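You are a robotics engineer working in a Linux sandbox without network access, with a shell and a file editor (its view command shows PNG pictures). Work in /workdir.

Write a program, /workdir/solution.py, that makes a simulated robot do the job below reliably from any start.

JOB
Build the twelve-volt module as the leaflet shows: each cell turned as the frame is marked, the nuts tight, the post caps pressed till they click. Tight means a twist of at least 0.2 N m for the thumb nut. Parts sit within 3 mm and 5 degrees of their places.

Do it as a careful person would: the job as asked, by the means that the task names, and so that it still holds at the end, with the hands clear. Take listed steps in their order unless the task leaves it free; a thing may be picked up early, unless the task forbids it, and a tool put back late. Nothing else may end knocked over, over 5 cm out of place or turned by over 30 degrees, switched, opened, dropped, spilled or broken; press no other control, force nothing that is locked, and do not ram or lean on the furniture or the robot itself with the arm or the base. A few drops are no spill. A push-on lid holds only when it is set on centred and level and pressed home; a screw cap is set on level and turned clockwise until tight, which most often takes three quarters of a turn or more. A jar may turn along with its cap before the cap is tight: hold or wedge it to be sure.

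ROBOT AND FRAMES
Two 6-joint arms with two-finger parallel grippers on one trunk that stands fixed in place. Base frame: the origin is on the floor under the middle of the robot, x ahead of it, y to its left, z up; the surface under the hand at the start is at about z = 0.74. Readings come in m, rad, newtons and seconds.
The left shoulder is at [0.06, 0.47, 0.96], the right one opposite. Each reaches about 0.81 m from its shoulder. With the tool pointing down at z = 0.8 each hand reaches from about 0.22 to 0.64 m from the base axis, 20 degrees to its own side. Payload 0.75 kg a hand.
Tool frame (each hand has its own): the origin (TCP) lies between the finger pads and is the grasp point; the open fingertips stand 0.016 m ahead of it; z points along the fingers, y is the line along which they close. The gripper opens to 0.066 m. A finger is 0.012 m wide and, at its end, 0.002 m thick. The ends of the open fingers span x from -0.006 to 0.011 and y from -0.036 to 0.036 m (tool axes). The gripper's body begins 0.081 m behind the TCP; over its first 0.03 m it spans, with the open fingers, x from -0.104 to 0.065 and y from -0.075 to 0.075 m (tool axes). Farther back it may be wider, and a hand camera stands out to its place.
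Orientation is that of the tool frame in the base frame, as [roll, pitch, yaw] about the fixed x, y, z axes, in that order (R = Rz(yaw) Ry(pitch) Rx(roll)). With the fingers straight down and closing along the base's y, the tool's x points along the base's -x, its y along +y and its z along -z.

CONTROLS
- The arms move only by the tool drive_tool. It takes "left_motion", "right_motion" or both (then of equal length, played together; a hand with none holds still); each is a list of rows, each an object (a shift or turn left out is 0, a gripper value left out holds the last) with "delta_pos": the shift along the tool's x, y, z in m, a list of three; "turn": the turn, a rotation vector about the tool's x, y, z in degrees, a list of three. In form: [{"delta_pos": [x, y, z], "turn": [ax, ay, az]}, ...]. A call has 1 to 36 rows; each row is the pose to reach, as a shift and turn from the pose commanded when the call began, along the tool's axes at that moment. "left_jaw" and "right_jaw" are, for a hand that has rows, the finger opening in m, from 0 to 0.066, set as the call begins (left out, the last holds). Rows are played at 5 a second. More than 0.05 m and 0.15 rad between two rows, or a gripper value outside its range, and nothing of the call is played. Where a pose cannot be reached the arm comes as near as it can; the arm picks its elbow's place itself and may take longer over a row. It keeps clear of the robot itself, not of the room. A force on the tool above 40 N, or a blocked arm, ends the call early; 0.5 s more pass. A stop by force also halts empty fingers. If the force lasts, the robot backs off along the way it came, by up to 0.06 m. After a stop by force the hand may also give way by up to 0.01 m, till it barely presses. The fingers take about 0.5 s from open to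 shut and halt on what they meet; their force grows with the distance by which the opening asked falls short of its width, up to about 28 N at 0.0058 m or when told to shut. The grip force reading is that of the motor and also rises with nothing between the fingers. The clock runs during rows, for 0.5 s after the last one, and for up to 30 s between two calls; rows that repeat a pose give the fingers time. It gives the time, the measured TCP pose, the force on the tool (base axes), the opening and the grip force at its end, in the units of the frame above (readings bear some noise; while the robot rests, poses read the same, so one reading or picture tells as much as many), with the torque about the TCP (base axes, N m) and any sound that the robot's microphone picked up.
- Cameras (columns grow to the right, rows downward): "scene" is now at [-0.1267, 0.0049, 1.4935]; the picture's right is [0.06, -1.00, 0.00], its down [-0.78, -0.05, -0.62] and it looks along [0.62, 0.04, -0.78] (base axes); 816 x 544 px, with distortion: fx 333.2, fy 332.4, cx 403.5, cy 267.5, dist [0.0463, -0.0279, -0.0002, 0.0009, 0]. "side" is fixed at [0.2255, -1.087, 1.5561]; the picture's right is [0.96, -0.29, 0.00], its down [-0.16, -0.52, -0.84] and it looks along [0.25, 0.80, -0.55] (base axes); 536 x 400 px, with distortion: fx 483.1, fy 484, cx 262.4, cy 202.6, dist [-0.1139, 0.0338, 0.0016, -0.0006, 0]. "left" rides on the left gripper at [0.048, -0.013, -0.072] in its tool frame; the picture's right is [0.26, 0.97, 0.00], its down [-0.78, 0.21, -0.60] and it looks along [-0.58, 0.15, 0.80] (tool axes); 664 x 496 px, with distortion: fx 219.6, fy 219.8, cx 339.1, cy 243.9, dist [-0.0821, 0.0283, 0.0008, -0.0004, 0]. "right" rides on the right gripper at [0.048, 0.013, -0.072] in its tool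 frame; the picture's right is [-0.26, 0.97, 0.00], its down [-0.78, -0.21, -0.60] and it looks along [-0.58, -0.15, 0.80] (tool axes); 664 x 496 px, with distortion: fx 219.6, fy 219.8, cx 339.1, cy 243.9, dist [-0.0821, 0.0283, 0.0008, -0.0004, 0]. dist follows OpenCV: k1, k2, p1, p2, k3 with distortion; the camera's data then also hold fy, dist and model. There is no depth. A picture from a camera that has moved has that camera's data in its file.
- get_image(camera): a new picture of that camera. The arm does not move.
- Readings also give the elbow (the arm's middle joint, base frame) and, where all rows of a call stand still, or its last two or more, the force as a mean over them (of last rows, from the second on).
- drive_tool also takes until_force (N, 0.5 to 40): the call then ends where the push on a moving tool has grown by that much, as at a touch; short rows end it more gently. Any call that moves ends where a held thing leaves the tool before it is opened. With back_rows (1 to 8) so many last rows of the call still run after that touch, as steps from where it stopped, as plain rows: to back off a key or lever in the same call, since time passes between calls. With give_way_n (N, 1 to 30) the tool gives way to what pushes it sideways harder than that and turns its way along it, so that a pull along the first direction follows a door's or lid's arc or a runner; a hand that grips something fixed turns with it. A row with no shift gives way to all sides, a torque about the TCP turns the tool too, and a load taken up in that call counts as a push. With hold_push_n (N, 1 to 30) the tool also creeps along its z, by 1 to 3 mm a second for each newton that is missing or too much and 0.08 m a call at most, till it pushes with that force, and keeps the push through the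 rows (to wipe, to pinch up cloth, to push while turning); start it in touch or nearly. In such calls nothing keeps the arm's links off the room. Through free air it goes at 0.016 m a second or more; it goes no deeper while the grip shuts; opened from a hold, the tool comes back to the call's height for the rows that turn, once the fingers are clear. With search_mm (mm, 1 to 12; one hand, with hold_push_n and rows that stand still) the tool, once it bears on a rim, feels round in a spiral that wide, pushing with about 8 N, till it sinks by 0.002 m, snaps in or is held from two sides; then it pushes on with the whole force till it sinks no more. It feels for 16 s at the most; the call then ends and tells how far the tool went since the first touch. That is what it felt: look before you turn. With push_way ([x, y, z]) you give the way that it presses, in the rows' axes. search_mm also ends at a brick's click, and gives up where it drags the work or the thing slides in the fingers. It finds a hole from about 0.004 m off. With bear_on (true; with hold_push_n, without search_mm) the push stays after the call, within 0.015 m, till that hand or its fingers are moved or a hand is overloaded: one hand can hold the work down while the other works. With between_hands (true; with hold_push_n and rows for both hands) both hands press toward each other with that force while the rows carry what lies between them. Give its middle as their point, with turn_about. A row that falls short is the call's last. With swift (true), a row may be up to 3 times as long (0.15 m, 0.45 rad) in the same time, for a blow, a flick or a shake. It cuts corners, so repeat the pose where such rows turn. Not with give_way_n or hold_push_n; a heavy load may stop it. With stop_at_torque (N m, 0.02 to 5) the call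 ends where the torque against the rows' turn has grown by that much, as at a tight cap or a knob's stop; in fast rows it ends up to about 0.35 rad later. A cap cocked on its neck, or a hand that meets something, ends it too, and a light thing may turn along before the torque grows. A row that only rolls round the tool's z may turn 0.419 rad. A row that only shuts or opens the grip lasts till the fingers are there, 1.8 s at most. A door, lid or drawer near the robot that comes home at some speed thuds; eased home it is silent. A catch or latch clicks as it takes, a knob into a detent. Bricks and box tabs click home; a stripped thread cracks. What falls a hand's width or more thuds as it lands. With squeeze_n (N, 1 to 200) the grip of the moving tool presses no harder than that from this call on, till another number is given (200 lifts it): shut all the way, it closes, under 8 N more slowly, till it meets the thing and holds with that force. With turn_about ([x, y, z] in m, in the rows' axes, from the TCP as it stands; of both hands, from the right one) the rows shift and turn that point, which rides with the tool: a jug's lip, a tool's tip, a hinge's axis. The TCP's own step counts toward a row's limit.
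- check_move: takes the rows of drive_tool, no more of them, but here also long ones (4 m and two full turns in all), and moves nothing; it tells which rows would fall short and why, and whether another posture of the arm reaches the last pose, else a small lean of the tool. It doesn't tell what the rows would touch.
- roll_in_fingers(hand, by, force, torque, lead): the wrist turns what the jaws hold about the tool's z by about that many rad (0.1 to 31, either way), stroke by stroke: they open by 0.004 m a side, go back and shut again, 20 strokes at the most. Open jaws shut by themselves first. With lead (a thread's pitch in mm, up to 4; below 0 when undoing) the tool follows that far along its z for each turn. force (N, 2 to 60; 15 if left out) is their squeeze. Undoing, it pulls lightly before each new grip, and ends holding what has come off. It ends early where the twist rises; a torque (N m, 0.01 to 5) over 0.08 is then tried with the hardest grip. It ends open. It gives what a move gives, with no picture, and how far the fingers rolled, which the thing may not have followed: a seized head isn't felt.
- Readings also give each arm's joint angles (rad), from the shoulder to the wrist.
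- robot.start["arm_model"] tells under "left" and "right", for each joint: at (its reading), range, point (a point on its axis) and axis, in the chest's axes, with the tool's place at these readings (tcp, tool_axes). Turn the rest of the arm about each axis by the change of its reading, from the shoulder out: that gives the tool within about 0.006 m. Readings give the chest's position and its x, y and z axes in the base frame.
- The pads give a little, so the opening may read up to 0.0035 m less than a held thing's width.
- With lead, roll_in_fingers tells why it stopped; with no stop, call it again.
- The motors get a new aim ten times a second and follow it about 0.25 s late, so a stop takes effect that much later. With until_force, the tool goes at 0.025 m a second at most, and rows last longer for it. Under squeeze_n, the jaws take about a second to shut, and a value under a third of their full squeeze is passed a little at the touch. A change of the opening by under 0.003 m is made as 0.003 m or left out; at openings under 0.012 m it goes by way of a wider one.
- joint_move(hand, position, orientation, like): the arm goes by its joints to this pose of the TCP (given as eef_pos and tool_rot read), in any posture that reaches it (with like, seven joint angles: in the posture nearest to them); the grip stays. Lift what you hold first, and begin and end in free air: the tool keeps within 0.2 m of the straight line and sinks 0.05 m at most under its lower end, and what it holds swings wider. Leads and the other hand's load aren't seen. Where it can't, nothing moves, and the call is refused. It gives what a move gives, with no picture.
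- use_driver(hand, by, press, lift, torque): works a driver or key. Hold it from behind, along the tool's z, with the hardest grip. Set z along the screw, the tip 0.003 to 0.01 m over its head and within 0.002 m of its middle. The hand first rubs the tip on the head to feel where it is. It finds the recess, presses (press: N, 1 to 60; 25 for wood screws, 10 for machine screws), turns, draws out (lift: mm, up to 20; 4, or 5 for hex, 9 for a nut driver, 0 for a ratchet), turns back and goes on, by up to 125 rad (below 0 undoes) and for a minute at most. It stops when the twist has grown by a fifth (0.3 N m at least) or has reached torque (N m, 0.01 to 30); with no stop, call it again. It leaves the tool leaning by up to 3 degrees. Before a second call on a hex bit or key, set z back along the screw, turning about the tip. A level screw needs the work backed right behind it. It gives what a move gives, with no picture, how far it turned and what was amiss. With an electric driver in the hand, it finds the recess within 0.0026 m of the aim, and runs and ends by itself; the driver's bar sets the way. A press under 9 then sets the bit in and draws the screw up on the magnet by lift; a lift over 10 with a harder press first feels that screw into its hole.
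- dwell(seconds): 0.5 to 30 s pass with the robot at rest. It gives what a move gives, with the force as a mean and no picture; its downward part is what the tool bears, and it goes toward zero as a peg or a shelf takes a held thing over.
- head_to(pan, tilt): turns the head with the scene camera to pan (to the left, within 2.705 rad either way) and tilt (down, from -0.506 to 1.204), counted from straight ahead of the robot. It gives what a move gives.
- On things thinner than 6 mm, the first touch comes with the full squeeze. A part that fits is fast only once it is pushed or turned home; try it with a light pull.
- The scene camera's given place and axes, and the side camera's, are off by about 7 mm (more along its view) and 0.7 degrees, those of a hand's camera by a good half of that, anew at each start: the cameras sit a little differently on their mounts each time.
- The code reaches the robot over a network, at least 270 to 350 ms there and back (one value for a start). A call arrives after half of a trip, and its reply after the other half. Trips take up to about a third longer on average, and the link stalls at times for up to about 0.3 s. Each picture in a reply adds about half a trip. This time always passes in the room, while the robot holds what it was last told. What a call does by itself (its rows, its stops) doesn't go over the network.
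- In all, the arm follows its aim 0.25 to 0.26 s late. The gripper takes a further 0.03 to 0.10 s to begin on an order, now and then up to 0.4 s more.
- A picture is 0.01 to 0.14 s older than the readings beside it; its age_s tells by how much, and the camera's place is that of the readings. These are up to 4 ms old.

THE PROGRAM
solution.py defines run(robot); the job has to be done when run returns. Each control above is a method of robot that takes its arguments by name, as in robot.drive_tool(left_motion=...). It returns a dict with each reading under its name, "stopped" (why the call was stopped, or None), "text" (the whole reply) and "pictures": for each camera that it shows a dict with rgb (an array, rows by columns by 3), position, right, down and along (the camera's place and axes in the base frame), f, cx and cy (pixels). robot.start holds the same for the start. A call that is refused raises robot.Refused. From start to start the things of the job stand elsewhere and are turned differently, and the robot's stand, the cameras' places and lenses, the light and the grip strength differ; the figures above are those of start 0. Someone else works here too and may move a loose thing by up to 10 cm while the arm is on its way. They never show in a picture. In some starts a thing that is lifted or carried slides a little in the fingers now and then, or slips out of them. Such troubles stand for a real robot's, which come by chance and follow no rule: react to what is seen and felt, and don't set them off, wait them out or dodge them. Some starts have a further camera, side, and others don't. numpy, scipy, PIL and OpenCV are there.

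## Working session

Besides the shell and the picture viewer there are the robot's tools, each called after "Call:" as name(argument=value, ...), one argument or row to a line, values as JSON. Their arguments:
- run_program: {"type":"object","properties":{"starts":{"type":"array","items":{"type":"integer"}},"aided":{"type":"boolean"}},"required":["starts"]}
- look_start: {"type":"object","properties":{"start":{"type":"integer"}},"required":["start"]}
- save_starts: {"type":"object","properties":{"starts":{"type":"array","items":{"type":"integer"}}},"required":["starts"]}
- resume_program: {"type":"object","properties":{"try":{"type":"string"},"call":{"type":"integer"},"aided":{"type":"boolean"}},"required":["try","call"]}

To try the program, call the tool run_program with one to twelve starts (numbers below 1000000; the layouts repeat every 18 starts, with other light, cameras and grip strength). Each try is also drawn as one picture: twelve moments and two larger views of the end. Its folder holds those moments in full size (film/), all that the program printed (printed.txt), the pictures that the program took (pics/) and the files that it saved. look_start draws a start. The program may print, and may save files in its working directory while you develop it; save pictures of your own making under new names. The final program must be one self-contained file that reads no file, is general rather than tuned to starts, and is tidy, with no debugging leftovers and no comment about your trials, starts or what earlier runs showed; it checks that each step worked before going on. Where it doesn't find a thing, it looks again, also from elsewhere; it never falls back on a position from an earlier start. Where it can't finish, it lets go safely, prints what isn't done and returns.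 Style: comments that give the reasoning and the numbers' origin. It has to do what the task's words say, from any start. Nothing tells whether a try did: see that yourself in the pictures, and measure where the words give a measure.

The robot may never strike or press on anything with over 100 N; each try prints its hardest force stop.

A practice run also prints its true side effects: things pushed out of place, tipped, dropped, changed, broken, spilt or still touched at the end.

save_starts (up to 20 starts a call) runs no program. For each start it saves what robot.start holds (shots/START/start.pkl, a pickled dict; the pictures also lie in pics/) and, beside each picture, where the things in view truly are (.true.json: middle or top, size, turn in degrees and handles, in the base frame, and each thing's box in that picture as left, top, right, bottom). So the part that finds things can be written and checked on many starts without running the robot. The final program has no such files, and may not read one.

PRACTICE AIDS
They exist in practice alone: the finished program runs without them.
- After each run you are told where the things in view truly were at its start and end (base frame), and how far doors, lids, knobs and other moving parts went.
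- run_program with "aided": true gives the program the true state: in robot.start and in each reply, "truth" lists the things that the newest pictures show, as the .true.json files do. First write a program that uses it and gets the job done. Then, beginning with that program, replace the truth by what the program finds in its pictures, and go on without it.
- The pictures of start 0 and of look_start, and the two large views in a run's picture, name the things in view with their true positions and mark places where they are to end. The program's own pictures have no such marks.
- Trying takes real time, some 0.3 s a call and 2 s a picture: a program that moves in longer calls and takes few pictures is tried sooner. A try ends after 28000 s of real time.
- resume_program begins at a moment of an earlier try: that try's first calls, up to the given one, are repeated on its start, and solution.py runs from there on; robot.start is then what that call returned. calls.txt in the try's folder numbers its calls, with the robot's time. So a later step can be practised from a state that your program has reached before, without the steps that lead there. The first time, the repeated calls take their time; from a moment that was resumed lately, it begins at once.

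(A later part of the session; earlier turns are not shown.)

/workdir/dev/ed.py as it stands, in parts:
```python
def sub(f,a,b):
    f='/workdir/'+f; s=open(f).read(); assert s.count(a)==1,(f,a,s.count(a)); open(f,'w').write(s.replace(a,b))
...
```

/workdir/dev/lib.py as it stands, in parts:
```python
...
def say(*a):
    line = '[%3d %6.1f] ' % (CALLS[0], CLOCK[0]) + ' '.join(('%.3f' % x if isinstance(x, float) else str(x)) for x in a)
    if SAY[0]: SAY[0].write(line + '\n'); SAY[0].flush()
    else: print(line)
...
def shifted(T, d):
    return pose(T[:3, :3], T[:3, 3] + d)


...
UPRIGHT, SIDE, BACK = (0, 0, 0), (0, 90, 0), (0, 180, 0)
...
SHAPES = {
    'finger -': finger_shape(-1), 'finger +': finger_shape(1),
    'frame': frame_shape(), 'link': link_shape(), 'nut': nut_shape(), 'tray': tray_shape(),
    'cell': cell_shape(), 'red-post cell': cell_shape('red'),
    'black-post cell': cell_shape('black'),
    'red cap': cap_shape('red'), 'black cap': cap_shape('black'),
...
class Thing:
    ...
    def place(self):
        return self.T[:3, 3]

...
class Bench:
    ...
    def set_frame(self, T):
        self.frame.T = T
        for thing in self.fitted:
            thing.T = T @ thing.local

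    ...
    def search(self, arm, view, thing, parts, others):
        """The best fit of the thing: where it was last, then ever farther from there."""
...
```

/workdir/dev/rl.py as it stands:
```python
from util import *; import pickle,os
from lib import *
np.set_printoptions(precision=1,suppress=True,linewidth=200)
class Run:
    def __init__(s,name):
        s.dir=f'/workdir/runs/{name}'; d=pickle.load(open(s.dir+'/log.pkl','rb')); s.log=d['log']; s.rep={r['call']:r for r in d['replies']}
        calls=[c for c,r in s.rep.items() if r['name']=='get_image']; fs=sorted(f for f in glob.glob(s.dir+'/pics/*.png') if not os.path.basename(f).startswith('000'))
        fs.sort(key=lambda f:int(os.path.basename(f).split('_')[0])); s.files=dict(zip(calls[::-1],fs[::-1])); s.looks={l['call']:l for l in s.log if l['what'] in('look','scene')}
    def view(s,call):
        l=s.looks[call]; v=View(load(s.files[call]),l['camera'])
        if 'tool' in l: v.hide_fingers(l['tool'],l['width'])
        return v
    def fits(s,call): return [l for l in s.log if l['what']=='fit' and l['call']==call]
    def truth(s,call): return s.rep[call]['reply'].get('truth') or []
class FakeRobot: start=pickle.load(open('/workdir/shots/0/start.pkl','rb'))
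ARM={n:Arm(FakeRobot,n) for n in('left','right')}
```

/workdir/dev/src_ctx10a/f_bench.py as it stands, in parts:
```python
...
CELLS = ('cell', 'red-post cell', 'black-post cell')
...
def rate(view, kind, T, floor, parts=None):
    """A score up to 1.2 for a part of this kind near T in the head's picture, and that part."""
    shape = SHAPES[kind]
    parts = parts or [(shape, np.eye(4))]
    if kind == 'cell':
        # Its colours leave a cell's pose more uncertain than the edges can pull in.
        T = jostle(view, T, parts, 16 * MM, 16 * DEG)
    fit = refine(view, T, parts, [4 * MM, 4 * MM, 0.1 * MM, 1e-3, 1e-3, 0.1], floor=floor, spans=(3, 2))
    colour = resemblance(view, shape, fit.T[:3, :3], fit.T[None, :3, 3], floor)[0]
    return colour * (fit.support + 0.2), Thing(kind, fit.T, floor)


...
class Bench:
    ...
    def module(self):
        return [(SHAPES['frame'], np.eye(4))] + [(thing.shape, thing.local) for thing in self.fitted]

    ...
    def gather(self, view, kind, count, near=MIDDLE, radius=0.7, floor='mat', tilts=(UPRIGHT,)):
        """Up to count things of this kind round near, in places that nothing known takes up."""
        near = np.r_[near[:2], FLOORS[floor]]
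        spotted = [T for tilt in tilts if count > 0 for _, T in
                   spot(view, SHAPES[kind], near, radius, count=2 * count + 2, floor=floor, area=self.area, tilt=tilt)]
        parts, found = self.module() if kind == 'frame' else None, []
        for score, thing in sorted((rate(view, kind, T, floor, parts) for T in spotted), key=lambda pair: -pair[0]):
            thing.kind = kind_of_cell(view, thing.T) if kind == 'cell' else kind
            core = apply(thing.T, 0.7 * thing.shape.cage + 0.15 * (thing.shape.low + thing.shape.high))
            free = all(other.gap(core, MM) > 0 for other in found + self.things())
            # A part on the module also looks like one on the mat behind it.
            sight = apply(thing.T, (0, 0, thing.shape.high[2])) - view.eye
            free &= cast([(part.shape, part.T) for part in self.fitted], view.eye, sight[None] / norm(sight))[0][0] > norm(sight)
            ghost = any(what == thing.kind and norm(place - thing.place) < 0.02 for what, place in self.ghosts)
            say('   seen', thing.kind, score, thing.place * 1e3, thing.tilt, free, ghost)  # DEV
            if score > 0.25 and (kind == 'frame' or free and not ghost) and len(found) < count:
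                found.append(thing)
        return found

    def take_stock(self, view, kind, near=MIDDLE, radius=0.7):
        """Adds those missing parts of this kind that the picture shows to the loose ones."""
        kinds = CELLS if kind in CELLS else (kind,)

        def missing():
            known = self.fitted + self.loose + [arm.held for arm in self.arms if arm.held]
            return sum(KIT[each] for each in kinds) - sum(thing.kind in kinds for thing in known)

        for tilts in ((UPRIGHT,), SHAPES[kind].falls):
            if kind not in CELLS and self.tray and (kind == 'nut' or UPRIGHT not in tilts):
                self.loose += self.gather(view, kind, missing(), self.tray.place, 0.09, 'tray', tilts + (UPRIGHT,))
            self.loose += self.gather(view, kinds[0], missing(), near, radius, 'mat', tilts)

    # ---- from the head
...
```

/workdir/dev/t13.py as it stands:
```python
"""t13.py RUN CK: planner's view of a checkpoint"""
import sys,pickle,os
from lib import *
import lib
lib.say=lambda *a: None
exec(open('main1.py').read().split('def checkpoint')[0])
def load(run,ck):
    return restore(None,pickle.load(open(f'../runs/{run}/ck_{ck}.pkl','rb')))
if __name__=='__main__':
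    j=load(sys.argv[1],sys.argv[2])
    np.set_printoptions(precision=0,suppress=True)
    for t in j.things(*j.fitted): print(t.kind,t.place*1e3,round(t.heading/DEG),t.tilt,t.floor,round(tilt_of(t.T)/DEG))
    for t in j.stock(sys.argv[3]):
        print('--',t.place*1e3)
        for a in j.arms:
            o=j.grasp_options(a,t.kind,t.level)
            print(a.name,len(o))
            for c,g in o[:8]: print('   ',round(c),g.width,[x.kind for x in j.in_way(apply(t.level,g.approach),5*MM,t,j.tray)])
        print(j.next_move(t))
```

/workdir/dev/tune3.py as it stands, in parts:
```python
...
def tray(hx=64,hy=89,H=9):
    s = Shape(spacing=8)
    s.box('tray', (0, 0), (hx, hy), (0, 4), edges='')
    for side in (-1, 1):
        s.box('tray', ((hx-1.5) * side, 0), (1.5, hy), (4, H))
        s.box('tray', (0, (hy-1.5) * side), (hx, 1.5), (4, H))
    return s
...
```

View /workdir/runs/038_start29/film.png

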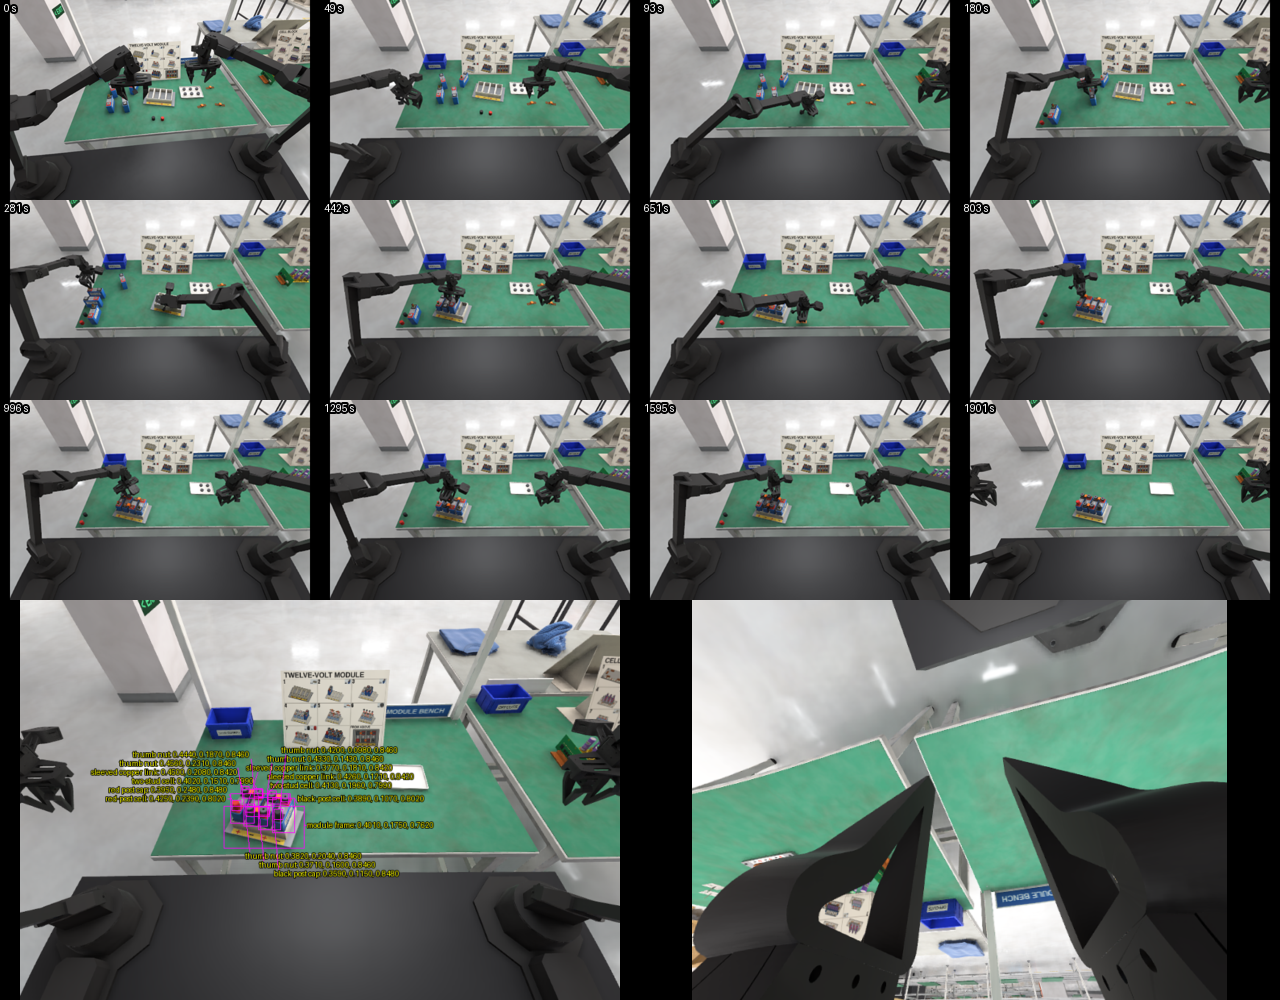

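```bash
cd /workdir/dev; sed -n '/^\[ *4[7-9] /,/^\[ *62 /p' ../runs/038_start20/say.txt | grep -v "learn\|focus\|seen\|spot.* 0\.[0-3][0-9][0-9] 0\." | cut -c1-140 | head -16; echo; sed -n '/^\[ *22[0-5] /,/^\[ *275 /p' ../runs/038_start58/say.txt | grep -v "learn\|focus\|seen.*False\|spot.* 0\.[0-2][0-9][0-9] 0\.[0-3]\|   seen" | cut -c1-140 | head -34; cat > /tmp/q.py <<'E'
from rl import *
for run,k,cs in (('038_start20','black post',(45,51,54,60)),('038_start58','link',(215,225,232)),('038_start58','frame',(225,257,265))):
  R=Run(run)
  for c in cs:
    x=[j for j in sorted(R.rep) if j<=c and R.truth(j)][-1]
    print(run,x,[((np.array(t['centre'])*1e3).astype(int).tolist(),t['yaw'],t['tilt']) for t in R.truth(x) if k in t['name'] and 'cell' not in t['name']])
E
PYTHONPATH=$PYTHONPATH:. python3 /tmp/q.py | head
```

```text
[ 47  105.4]    set down red cap [-1.33  0.34 -1.15  0.11  0.14 -0.24]
[ 49  109.6] slide [562.09 -86.27 740.  ] -> [435. 170. 740.] 28 ['black cap', 'cell', 'cell', 'black cap', 'red-post cell']
[ 49  109.6] carry black cap left 35 [ 386.05 -144.86  740.01] -> [380.   480.   740.01]
[ 51  116.6]    direct black cap 0.000 76 [-4.07  1.92 -0.41  0.    0.03  0.02]
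[ 51  116.6] SETBACK Moved('the black cap is not what or not as it seemed')
[ 51  116.6] CHECKPOINT setback 0
[ 51  116.6] slide [562.09 -86.27 740.  ] -> [435. 170. 740.] 28 ['black cap', 'cell', 'cell', 'black cap', 'red-post cell']
[ 51  116.6] carry black cap right 50 [ 376.21 -193.05  752.83] -> [320.   -20.   740.01]
[ 54  127.8]    direct black cap 0.692 65 [ 5.14 -7.86  3.58  1.2   0.02 -5.49]
[ 54  127.8] SETBACK Moved('the black cap is not what or not as it seemed')
[ 54  127.8] CHECKPOINT setback 0
[ 54  127.8] slide [562.09 -86.27 740.  ] -> [435. 170. 740.] 28 ['black cap', 'cell', 'cell', 'black cap', 'red-post cell']
[ 54  127.8] carry black cap right 0 [ 382.86 -206.14  739.31] -> [320.   -20.   740.01]
[ 56  132.9]    direct black cap 0.987 75 [-0.97  0.69  0.44  0.13  0.54 -0.01]
[ 58  135.1]    direct black cap 0.947 76 [ 0.15 -0.04 -0.3  -0.04  0.1  -0.02]
[ 59  137.2]    at grasp black cap [ 0.82  1.49  0.53  0.25 -0.23  0.  ]

[220  440.1]    direct frame 0.743 583 [-0.51  0.09 -0.11 -0.19 -0.01  0.02]
[220  440.1]    inspect black-post cell 0.858 169 [ 0.29  0.47  0.1   0.32 -0.2   0.13] 0.565
[220  440.1] CHECKPOINT step 4
[220  440.1] carry link right 0 [ 444.94 -395.39  740.  ] -> [320. -20. 740.]
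[223  449.4]    direct link 0.894 104 [-3.09 -5.8   0.04  0.15 -0.13 -0.03]
[225  451.6]    direct link 0.010 99 [-0.01  1.44 -0.72 -0.15  0.14 -1.03]
[225  451.6] SETBACK Setback('the link is not to be seen')
[225  451.6] CHECKPOINT setback 4
[233  464.2] carry link right 0 [ 518.12 -374.44  740.  ] -> [320. -20. 740.]
[235  471.6]    direct link 0.923 104 [-2.16 -6.82 -0.22  0.44 -0.28  0.42]
[237  473.8]    direct link 0.940 100 [-0.25  0.78 -0.63 -0.11  0.03  0.04]
[238  475.9]    at grasp link [ 0.24  1.3   0.18  0.32 -0.03  0.3 ]
[239  477.3]    shut 0.018 33.100
[241  482.0]    held link 0.934 76 [-0.63 -0.01  0.28  0.17 -0.36  0.15]
[242  483.9]    set down link [ 0.45  2.35  1.1   0.4  -0.16 -0.08]
[244  487.9] take link [320.45 -17.65 740.  ]
[247  498.4]    direct link 0.951 102 [-0.33 -1.08  0.6   0.11 -0.03 -0.11]
[249  500.6]    direct link 0.969 98 [ 0.1  -0.25 -0.41 -0.06  0.01  0.03]
[254  508.2]    at grasp link [-0.07  0.81 -0.12  0.37  0.14  0.17]
[255  509.7]    shut 0.018 32.800
[257  515.2]    direct frame 0.269 401 [-0.23  2.47 -2.36  1.81  0.92 -0.18]
[257  515.2] SETBACK Setback('the frame is not to be seen')
[257  515.2] CHECKPOINT setback 4
[259  522.0]    held link 0.958 72 [-0.82  0.24  0.62 -0.51 -1.73 -0.01]
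[260  524.2]    set down link [ 0.96  0.3  -1.05  0.32 -0.01  0.22]
[270  540.0] take link [377.66 540.49 740.  ]
[272  546.8]    direct link 0.980 102 [ 3.98 -0.82  0.32  0.38  0.04 -0.31]
[274  549.0]    direct link 1.000 99 [-0.02 -0.1  -0.17  0.23  0.05 -0.05]
[276  552.2]    at grasp link [ 0.63  0.21 -0.05 -0.14 -0.19  0.12]
[277  554.0]    shut 0.018 33.100
[279  559.7]    direct frame 0.795 396 [ 1.98 -1.7  -0.87  0.02 -0.21 -0.3 ]
[279  559.7]    held link 0.887 71 [-0.    0.02 -0.04  0.15  0.75 -0.23]
[279  559.7]    line up [-2.04  2.   22.82  0.66  0.78  0.32]
[281  562.0]    direct frame 0.824 392 [-0.48 -0.54 -0.47  0.11  0.   -0.31]
038_start20 45 [([388, -145, 753], -83.0, 0)]
038_start20 51 [([384, -205, 753], -84.0, 0)]
038_start20 54 [([384, -205, 753], -84.0, 0)]
038_start20 60 [([384, -205, 753], -84.0, 0)]
038_start58 215 [([648, -405, 747], -122.0, 0), ([722, -307, 747], -102.0, 0), ([445, -400, 747], -112.0, 0)]
038_start58 225 [([648, -405, 747], -122.0, 0), ([722, -307, 747], -102.0, 0), ([519, -380, 747], -114.0, 0)]
038_start58 232 [([648, -405, 747], -122.0, 0), ([722, -307, 747], -102.0, 0), ([519, -380, 747], -114.0, 0)]
038_start58 225 [([407, 174, 762], -76.0, 0)]
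038_start58 257 [([407, 174, 762], -76.0, 0)]
038_start58 265 [([407, 174, 762], -76.0, 0)]
```

```bash
cd /workdir/dev; sed -n '/^\[ *257 /p' ../runs/038_start58/say.txt | cut -c1-130 | head -12; sed -n '/^\[ *2[01][0-9] /p' ../runs/038_start58/say.txt | grep "learn\|direct frame" | cut -c1-130 | tail -5; cat v3.py | head -30; python3 v3.py 2x640 038_start58:257:frame 038_start58:279:frame
```

```text
[257  515.2]    direct frame 0.269 401 [-0.23  2.47 -2.36  1.81  0.92 -0.18]
[257  515.2]    spot 0.030 0.101 0.193 424 (0, 0, 0) [-14.67  16.28  -1.09]
[257  515.2]    spot 0.140 0.113 0.198 444 (0, 0, 0) [-15.5   64.49  -2.38]
[257  515.2]    spot 0.140 0.072 0.130 254 (0, 0, 0) [ 77.74 -10.01   0.74]
[257  515.2]    spot 0.140 0.078 0.142 239 (0, 0, 0) [  18.05 -115.06    2.  ]
[257  515.2] SETBACK Setback('the frame is not to be seen')
[257  515.2] CHECKPOINT setback 4
[211  429.1]    direct frame 0.731 527 [ 3.15  0.06 -0.71  0.03 -0.7  -0.26]
[213  431.1]    direct frame 0.671 423 [-0.27  0.11 -0.21  0.05  0.22  0.02]
"""v3.py COLSxSIZE run:call[:kind]... : overlay of the logged fit itself"""
from rl import *; from viz import *
import sys
def B(l): return [(SHAPES[k],T) for k,T in l]
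ims=[]
for a in sys.argv[2:]:
    n,c,*o=a.split(':'); r=Run(n); c=int(c); v=r.view(c); fs=[]
    for f in r.fits(c):
        if o and o[0] not in f['kind']: continue
        g=refine(v,f['T'],B(f['parts']),[1e-6]*6,B(f['others']),f['floor'],spans=(2,)); fs.append(g); print(a,f['kind'],'%.2f %.2f'%(f['support'],g.support),g.count)
    ims.append(overlay(v,fs,s=int(sys.argv[1].split('x')[1]),pad=25))
cv2.imwrite('/tmp/v.png',tile(ims,int(sys.argv[1].split('x')[0])))
038_start58:257:frame frame 0.27 0.26 394
038_start58:279:frame frame 0.80 0.80 396
```

View /tmp/v.png

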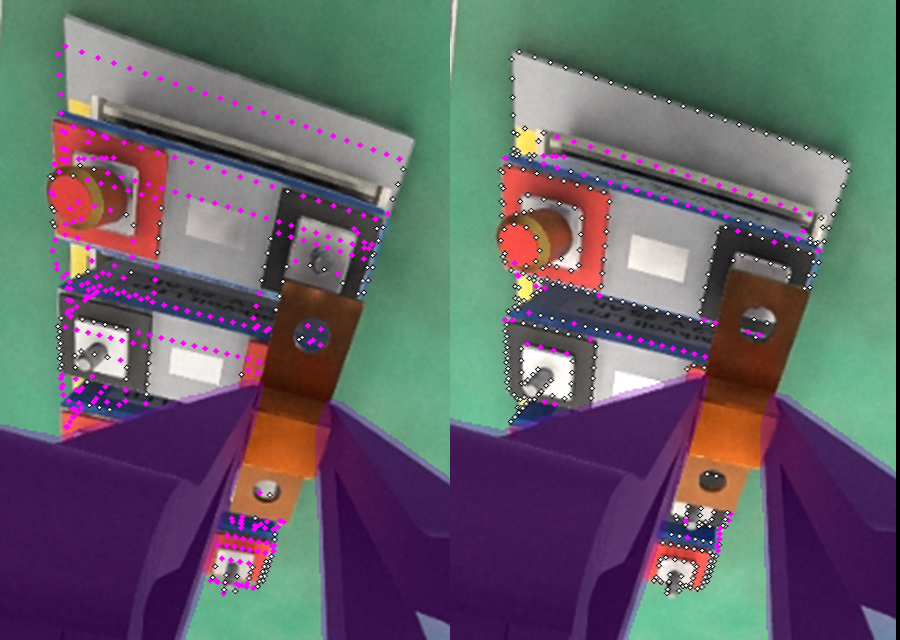

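```bash
cd /workdir/dev; grep "seen frame" ../runs/038_start58/say.txt | cut -c1-110 | tail -8; cat > /tmp/q.py <<'E'
from rl import *
import re
out=[]
for d in sorted(glob.glob('/workdir/runs/03[48]*')):
    R=None; done=set()
    for l in open(d+'/say.txt'):
        m=re.match(r'\[ *(\d+) +[\d.]+\] +seen frame ([\d.]+) \[(.*?)\]',l)
        if m and int(m[1])>36 and m[1] not in done:
            done.add(m[1]); R=R or Run(os.path.basename(d)); c=int(m[1])
            t=[t for t in R.truth(c) if 'frame' in t['name']]
            if t: out.append('%s:%d %s %s'%(d.split('start')[-1],c,m[2][:4],(np.array(m[3].split(),float)[:2]-np.array(t[0]['centre'][:2])*1e3).round().astype(int).tolist()))
print(' | '.join(out))
E
PYTHONPATH=$PYTHONPATH:. python3 /tmp/q.py | cut -c1-1800; sed -n 1,113p ../src/d_search.py | grep -n "def spot" -A45
```

```text
[233  464.2]    seen frame 0.262 [408.21 162.5  740.  ] (0, 0, 0) False False
[233  464.2]    seen frame 0.135 [273.54 211.71 740.  ] (0, 0, 0) False False
[233  464.2]    seen frame 0.113 [ 902.95 -144.79  740.  ] (0, 0, 0) True False
[233  464.2]    seen frame 0.098 [291.72  81.26 740.  ] (0, 0, 0) True False
[270  540.0]    seen frame 0.614 [404.82 175.28 740.  ] (0, 0, 0) False True
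[270  540.0]    seen frame 0.134 [273.26 216.77 740.  ] (0, 0, 0) False False
[270  540.0]    seen frame 0.121 [ 853.76 -132.02  739.99] (0, 0, 0) True False
[270  540.0]    seen frame 0.094 [292.07  82.27 740.  ] (0, 0, 0) True False
11:37 0.85 [5, -1] | 11:84 0.86 [5, -1] | 11:277 0.51 [6, -1] | 14:37 0.78 [-6, 0] | 15:37 0.90 [0, -1] | 15:253 0.55 [1, -1] | 15:254 0.56 [1, -1] | 15:255 0.55 [1, -1] | 15:256 0.55 [1, -1] | 15:257 0.56 [1, -1] | 15:258 0.55 [1, -1] | 15:259 0.56 [1, -1] | 15:260 0.56 [1, -1] | 15:261 0.55 [1, -1] | 17:107 0.91 [3, -2] | 17:132 0.92 [3, -2] | 17:203 0.80 [3, -2] | 40:37 0.93 [-2, 1] | 46:37 0.81 [2, -5] | 5:37 0.82 [1, 4] | 8:37 0.95 [3, -1] | 9:37 0.80 [0, -4] | 9:295 0.53 [1, -3] | 9:313 0.53 [1, -3] | 9:330 0.54 [1, -3] | 9:331 0.52 [1, -3] | 9:332 0.53 [1, -3] | 9:333 0.53 [1, -3] | 9:334 0.53 [1, -3] | 9:335 0.53 [1, -3] | 9:336 0.54 [1, -3] | 20:37 0.88 [10, -12] | 20:38 0.93 [-2, 0] | 23:37 0.72 [1, 4] | 23:255 0.55 [1, 2] | 24:37 0.87 [0, 0] | 26:37 0.73 [21, 2] | 26:38 0.87 [3, 0] | 26:335 0.57 [2, 0] | 27:37 0.78 [0, -5] | 29:37 0.91 [4, 0] | 49:37 0.85 [10, -5] | 52:73 0.88 [2, -4] | 58:37 0.87 [-3, 2] | 58:233 0.26 [1, -12] | 58:270 0.61 [-2, 1]
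68:def spot(view, shape, near, radius, yaw=0.0, swing=np.pi, count=3, floor='mat', area=None, tilt=UPRIGHT):
69-    """The likeliest (score, pose) of the part within radius of near, on a floor as high as that."""
70-    name, point = shape.key if tilt == UPRIGHT else shape.core
71-    rest, point = shape.laid(tilt), np.array(point) * MM
72-    v, u = np.nonzero((AGREEMENT[MATERIAL[name], colour_codes(view)] > 0.3) & (view.hidden == 0))
73-    seeds = view.on_plane(np.c_[u, v], near[2] + apply(rest, point)[2])
74-    seeds = seeds[norm(seeds[:, :2] - near[:2]) < radius + norm(apply(rest, point)[:2])]
75-    if area is not None:
76-        seeds = seeds[depth_in(area, seeds) > 0]
77-    # A toppled cell's blue face gives so many seeds that they are thinned out more.
78-    spacing = shape.spacing * (3 if tilt in TOPPLED else 1)
79-    seeds = seeds[np.unique(np.round(seeds[:, :2] / (0.7 * spacing)), axis=0, return_index=True)[1]]
80-    step = max(6 * DEG, 2 * spacing / (shape.high - shape.low).max())
81-    reach = int(min(swing, shape.period / 2 if tilt in (UPRIGHT, BACK) else np.pi) / step + 0.5)
82-    found = []
83-    for angle in yaw + step * np.arange(-reach, reach + 1):
84-        R = rot_z(angle) @ rest[:3, :3]
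85-        places = seeds - R @ point
86-        places = places[norm(places[:, :2] - near[:2]) < radius]
87-        found.append(np.c_[resemblance(view, shape, R, places, floor), places, np.full(len(places), angle)])
88-    found, best = np.concatenate(found), []
89-    while len(found) and len(best) < count:
90-        score, *place, angle = found[found[:, 0].argmax()]
91-        best.append((score, pose(rot_z(angle) @ rest[:3, :3], place)))
92-        found = found[norm(found[:, 1:3] - place[:2]) > 0.8 * (shape.high - shape.low)[:2].min()]
93-    return best
94-
95-
96-def mat_area(view):
97-    """The bench's mat as a convex polygon: rows of outward normal and offset."""
98-    green = np.uint8(AGREEMENT[MATERIAL['mat'], colour_codes(view)] > 0.3)
99-    labels, _ = ndimage.label(cv2.morphologyEx(green, cv2.MORPH_OPEN, np.ones((3, 3), np.uint8)))
100-    v, u = np.nonzero(labels)
101-    points = view.on_plane(np.c_[u, v], TABLE)[:, :2]
102-    # The neighbours' benches have mats too: ours fills the view in front of the robot.
103-    ahead = norm(points - (0.5, 0)) < 0.3
104-    if ahead.sum() < 500:
105-        raise Setback('the bench is not in view')
106-    ours = labels[v, u] == np.bincount(labels[v, u][ahead]).argmax()
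107-    return ConvexHull(points[ours & (norm(points) < 1.2)]).equations
108-
109-
110-def depth_in(area, points):
111-    return -(points[..., :2] @ area[:, :2].T + area[:, 2]).max(-1)
112-
113-
```

```bash
cd /workdir/dev; cat t12.py; grep -n "def jostle" -A22 ../src/c_view.py; python3 - <<'E'
from ed import *
f='src/f_bench.py'
sub(f,"""    if kind == 'cell':
        # Its colours leave a cell's pose more uncertain than the edges can pull in.
""","""    if kind == 'cell' or len(parts) > 1:
        # Its colours leave a cell's or the module's pose more uncertain than the edges can pull in.
""")
sub(f,"""        parts, found = self.module() if kind == 'frame' else None, []
""","""        parts, found = None, []
        if kind == 'frame' and self.fitted:
            # The cells hide much of the frame that it is spotted by.
            parts, spotted = self.module(), spotted + [self.frame.flush]
""")
sub(f,"""        for tilts in ((UPRIGHT,), SHAPES[kind].falls):
            if kind not in CELLS and self.tray and (kind == 'nut' or UPRIGHT not in tilts):
                self.loose += self.gather(view, kind, missing(), self.tray.place, 0.09, 'tray', tilts + (UPRIGHT,))
            self.loose += self.gather(view, kinds[0], missing(), near, radius, 'mat', tilts)
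""","""        # The nuts come in the tray; other small parts lie in it only if they have dropped.
        falls = SHAPES[kind].falls
        for in_tray, on_mat in (((UPRIGHT,) * (kind == 'nut'), (UPRIGHT,)), ((UPRIGHT,) + falls, falls)):
            if kind not in CELLS and self.tray:
                self.loose += self.gather(view, kind, missing(), self.tray.place, 0.09, 'tray', in_tray)
            self.loose += self.gather(view, kinds[0], missing(), near, radius, 'mat', on_mat)
""")
E
cd ..; python3 build.py
```

```text
"""survey on logged head views: t12.py RUNPREFIX (all head views with truth)"""
from rl import *; import lib,sys,time
from t3 import KIND
lib.say=lambda *a: None
for d in sorted(glob.glob(f'/workdir/runs/{sys.argv[1]}*'),key=lambda d:int(d.split('start')[-1])):
    n=d.split('/')[-1]; r=Run(n); heads=[c for c,l in r.looks.items() if l['what']=='scene']
    if len(sys.argv)>2: heads=[int(a) for a in sys.argv[2:]]
    else: heads=heads[:1]
    for c in heads:
        v=r.view(c); b=Bench(FakeRobot); b.head_view=lambda: v; t0=time.time(); b.survey(); T=r.truth(c); bad=[]
        for t in b.loose:
            mid=apply(t.T,(t.shape.low+t.shape.high)/2)
            d_=min([norm(mid[:2]-u['centre'][:2]) for u in T if KIND.get(u['name'])==t.kind]+[9])
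            if d_>.025 or t.tilt!=UPRIGHT: bad.append('%s(%d,%d)%s d=%d'%(t.kind,*mid[:2]*100,t.tilt,d_*1e3))
        print(n,c,len(b.loose),bool(b.frame),bool(b.tray),bad,'%.1fs'%(time.time()-t0),flush=True)
144:def jostle(view, T, parts, radius, swing, others=(), floor='mat'):
145-    """The pose on a grid of shifts and turns round T whose edges the picture shows best."""
146-    own = [(shape, T @ local) for shape, local in parts]
147-    points, _, across, slopes = edge_profiles(view, own, list(others), floor)
148-    if len(points) < 8:
149-        return T
150-    some = slice(0, None, len(points) // 120 + 1)
151-    arm, across, step = points[some] - T[:3, 3], across[some], slopes[0, some, HALF_PROFILE - 1]
152-    pixel = norm(points - view.eye).mean() / view.focal[0]
153-    fine = max(pixel, radius / 7)
154-    ticks = fine * np.arange(-int(radius / fine), int(radius / fine) + 1)
155-    shifts = np.array([(x, y, 0) for x in ticks for y in ticks])
156-    turns = np.linspace(-swing, swing, 2 * int(swing * norm(arm[:, :2]).max() / fine) + 1)
157-    turns, half = turns - turns.mean(), max(1.2, 0.8 * fine / pixel) * across
158-    scores = []
159-    for turn in turns:
160-        uv = view.project(T[:3, 3] + shifts[:, None] + arm @ rot_z(turn).T)
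161-        seen = view.sample(uv + half) - view.sample(uv - half)
162-        likeness = (seen * step).sum(2) / norm(step) / np.hypot(norm(seen), 20)
163-        scores.append((np.clip(likeness, 0, 1) ** 2 * view.shows(uv)).sum(1))
164-    turn, shift = np.unravel_index(np.argmax(scores), np.shape(scores))
165-    return nudged(T, np.r_[shifts[shift], 0, 0, turns[turn]])
166-
```

```bash
cd /workdir/dev; cat > t14.py <<'E'
"""frame from the head with a loaded module: every logged later head view, prior off by 10 cm or right"""
from rl import *; import lib,sys,time,re
from t13 import load as ld
lib.say=lambda *a: None
for d in sorted(glob.glob('/workdir/runs/03[48]*')):
    n=d.split('/')[-1]; r=Run(n); cks=sorted(int(re.search(r'ck_(\d+)',f)[1]) for f in glob.glob(d+'/ck_*')); prev=0
    for c,l in r.looks.items():
        if l['what']!='scene' or not [k for k in cks if k<=c] or c<prev+8: continue
        prev=c; o=[]
        for off in (0,.08):
            j=ld(n,[k for k in cks if k<=c][-1])
            if not j.fitted: break
            t=[t for t in r.truth(c) if 'frame' in t['name']][0]; j.set_frame(shifted(j.frame.T,[off,0,0])); v=r.view(c); t0=time.time()
            f=j.gather(v,'frame',1); o.append('%s %.1fs'%(f and ((f[0].place[:2]-t['centre'][:2])*1e3).round(),time.time()-t0))
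        if o: print(n,c,len(j.fitted),o,flush=True)
E
python3 t14.py 2>&1 | head -20
```

```text
034_start11 277 4 ['[ 6. -1.] 2.5s', '[ 6. -1.] 1.9s']
034_start15 253 5 ['[ 1. -1.] 1.6s', '[ 1. -1.] 1.7s']
034_start15 261 5 ['[ 1. -1.] 1.6s', '[ 1. -1.] 1.5s']
034_start17 203 1 ['[ 3. -2.] 1.2s', '[ 3. -2.] 1.2s']
034_start9 295 6 ['[ 1. -3.] 1.9s', '[ 1. -3.] 2.0s']
034_start9 313 6 ['[ 1. -3.] 2.0s', '[ 1. -3.] 1.8s']
034_start9 330 6 ['[ 1. -3.] 1.9s', '[ 1. -3.] 1.8s']
038_start23 255 6 ['[1. 2.] 2.0s', '[1. 2.] 1.8s']
Traceback (most recent call last):
  File "/workdir/dev/t14.py", line 13, in <module>
    t=[t for t in r.truth(c) if 'frame' in t['name']][0]; j.set_frame(shifted(j.frame.T,[off,0,0])); v=r.view(c); t0=time.time()
      ~~~~~~~~~~~~~~~~~~~~~~~~~~~~~~~~~~~~~~~~~~~~~~~^^^
IndexError: list index out of range
```

```bash
cd /workdir/dev; sed -i "s/t=\[t for t in r.truth(c) if 'frame' in t\['name'\]\]\[0\]/t=[t for k in sorted(r.rep) if k<=c for t in r.truth(k) if 'frame' in t['name']][-1]/; s#runs/03\[48\]\*#runs/038*#" t14.py; python3 t14.py 2>&1 | head -20;  sed -n '/^\[ *30[7-9] /,/^\[ *340 /p' ../runs/038_start26/say.txt | grep -v "learn\|focus\|seen.*False False\|spot \|TEXT" | cut -c1-130 | head -24
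```

```text
038_start23 255 6 ['[1. 2.] 2.4s', '[1. 2.] 2.0s']
038_start26 316 6 ['[ 2. -0.] 1.8s', '[ 2. -0.] 1.8s']
038_start26 335 6 ['[ 2. -0.] 1.7s', '[ 2. -0.] 2.0s']
038_start58 233 4 ['[-2.  1.] 1.6s', '[-2.  1.] 1.6s']
038_start58 270 4 ['[-2.  1.] 1.6s', '[-2.  1.] 1.6s']
[307  626.8] STOPPED drive_tool stopped in row 7 (left hand): the held thing left the tool; the commanded pose is now the measured
[307  626.8] SETBACK Setback('the left arm stopped: stopped in row 7 (left hand): the held thing left the tool; the commanded pose
[307  626.8] CHECKPOINT setback 6
[316  642.8]    seen frame 0.146 [ 800.71 -236.58  739.99] (0, 0, 0) True False
[316  642.8]    seen frame 0.134 [858.65  20.34 740.  ] (0, 0, 0) True False
[316  642.8]    seen frame 0.126 [201.01 -17.06 740.  ] (0, 0, 0) True False
[316  642.8]    seen tray 0.974 [ 466.22 -372.24  739.99] (0, 0, 0) True False
[316  642.8]    seen tray 0.274 [782.58  34.94 740.  ] (0, 0, 0) True False
[316  642.8]    seen tray 0.116 [589.34 460.23 740.  ] (0, 0, 0) True False
[316  642.8]    seen tray 0.104 [725.21 460.46 740.  ] (0, 0, 0) True False
[316  642.8]    seen link 0.311 [275.18  -7.7  740.  ] (0, 0, 0) True False
[316  642.8]    seen link 0.238 [302.25 -33.21 740.  ] (0, 0, 0) True False
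[316  642.8]    seen red cap 0.759 [276.78 416.71 740.01] (0, 0, 0) True False
[316  642.8]    seen black cap 0.762 [338.32 418.72 740.01] (0, 0, 0) True False
[316  642.8]    seen nut 0.680 [ 435.41 -322.04  744.01] (0, 0, 0) True False
[316  642.8]    seen nut 0.648 [ 438.16 -372.04  744.01] (0, 0, 0) True False
[316  642.8]    seen nut 0.636 [ 441.1  -421.86  744.01] (0, 0, 0) True False
[316  642.8]    seen nut 0.631 [ 490.1  -369.19  744.01] (0, 0, 0) True False
[316  642.8]    seen nut 0.620 [ 487.27 -319.36  744.01] (0, 0, 0) True False
[316  642.8]    seen nut 0.615 [ 492.87 -419.08  744.01] (0, 0, 0) True False
[316  642.8]    seen nut 0.139 [ 508.29 -325.16  744.01] (0, 0, 0) True False
[316  642.8]    seen nut 0.139 [ 508.29 -325.16  744.01] (0, 0, 0) True False
[316  642.8]    seen nut 0.122 [ 514.34 -436.56  744.01] (0, 0, 0) True False
[316  642.8]    seen nut 0.122 [ 514.34 -436.56  744.01] (0, 0, 0) True False
```

```bash
cd /workdir; cp -r src dev/src_ctx10b; cat build.py; python3 build.py final; cp solution.py /tmp/final.py; python3 -m pyflakes /tmp/final.py 2>&1 | head -20; python3 -m pylint --version 2>&1 | head -1; wc /tmp/final.py; awk 'length>120' /tmp/final.py | wc -l; awk 'length>110' /tmp/final.py | wc -l; cat src/a_geometry.py
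```

```text
"""build.py -> dev/lib.py ; build.py dev extra.py... -> dev solution ; build.py final -> final solution"""
import glob,sys,re
src=''.join(open(f).read() for f in sorted(glob.glob('/workdir/src/*.py')))
dev=open('/workdir/dev/devtools.py').read()
open('/workdir/dev/lib.py','w').write(dev+src)
if len(sys.argv)>1:
    if sys.argv[1]=='final':
        out=''.join(l.replace('# FINAL ','') for l in src.splitlines(True) if '.debug' not in l and '# DEV' not in l)
    else:
        out=dev+src+''.join(open(f).read() for f in sys.argv[2:])
    open('/workdir/solution.py','w').write(out.rstrip()+'\n')
python3.13: No module named pyflakes
python3.13: No module named pylint
  2212  14789 112823 /tmp/final.py
15
48
import collections
import copy
import functools
import itertools

import cv2
import numpy as np
from scipy import ndimage
from scipy.spatial import ConvexHull
from scipy.spatial.transform import Rotation

MM = 1e-3
DEG = np.pi / 180
TABLE = 0.74                # height of the bench, as the task gives it


class Setback(Exception):
    """A step did not go as it should; the caller may look again and retry."""


class Moved(Setback):
    """A thing was seen, but not where the plan had it."""


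# ------------------------------------------------------------------ poses (4 x 4 matrices)

def pose(R=np.eye(3), p=(0, 0, 0)):
    T = np.eye(4)
    T[:3, :3], T[:3, 3] = R, p
    return T


def inv(T):
    return pose(T[:3, :3].T, -T[:3, :3].T @ T[:3, 3])


def apply(T, points):
    return np.asarray(points, float) @ T[:3, :3].T + T[:3, 3]


def rot(vector):
    return Rotation.from_rotvec(vector).as_matrix()


def rotvec(R):
    return Rotation.from_matrix(R).as_rotvec()


def rot_y(a):
    c, s = np.cos(a), np.sin(a)
    return np.array([[c, 0, s], [0, 1, 0], [-s, 0, c]])


def rot_z(a):
    c, s = np.cos(a), np.sin(a)
    return np.array([[c, -s, 0], [s, c, 0], [0, 0, 1]])


def upright(x, y, z, yaw=0.0):
    return pose(rot_z(yaw), (x, y, z))


@functools.lru_cache(maxsize=None)
def tipped(tilt):
    """The turn from upright to a tilt, which is given as a rotation vector in degrees."""
    return rot(np.array(tilt) * DEG)


def shifted(T, d):
    return pose(T[:3, :3], T[:3, 3] + d)


def yaw_of(T):
    return np.arctan2(T[1, 0] - T[0, 1], T[0, 0] + T[1, 1])


def tilt_of(T):
    return np.arccos(np.clip(T[2, 2], -1, 1))


def wrap(a, period=2 * np.pi):
    return (a + period / 2) % period - period / 2


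def nudged(T, d):
    """T shifted by d[:3] and turned by d[3:] about its own origin, both along the outer axes."""
    return pose(rot(d[3:]) @ T[:3, :3], T[:3, 3] + d[:3])


def difference(A, B):
    """The six numbers d for which nudged(B, d) is A."""
    return np.r_[A[:3, 3] - B[:3, 3], rotvec(A[:3, :3] @ B[:3, :3].T)]


def norm(v):
    return np.sqrt(np.square(v).sum(-1))


def polyline(stops, step):
    """Points at most step apart on the straight legs from stop to stop."""
    stops = np.array(stops)
    legs = [np.linspace(a, b, int(norm(b - a) / step) + 2)[1:] for a, b in zip(stops, stops[1:])]
    return np.concatenate([stops[:1]] + legs)
```

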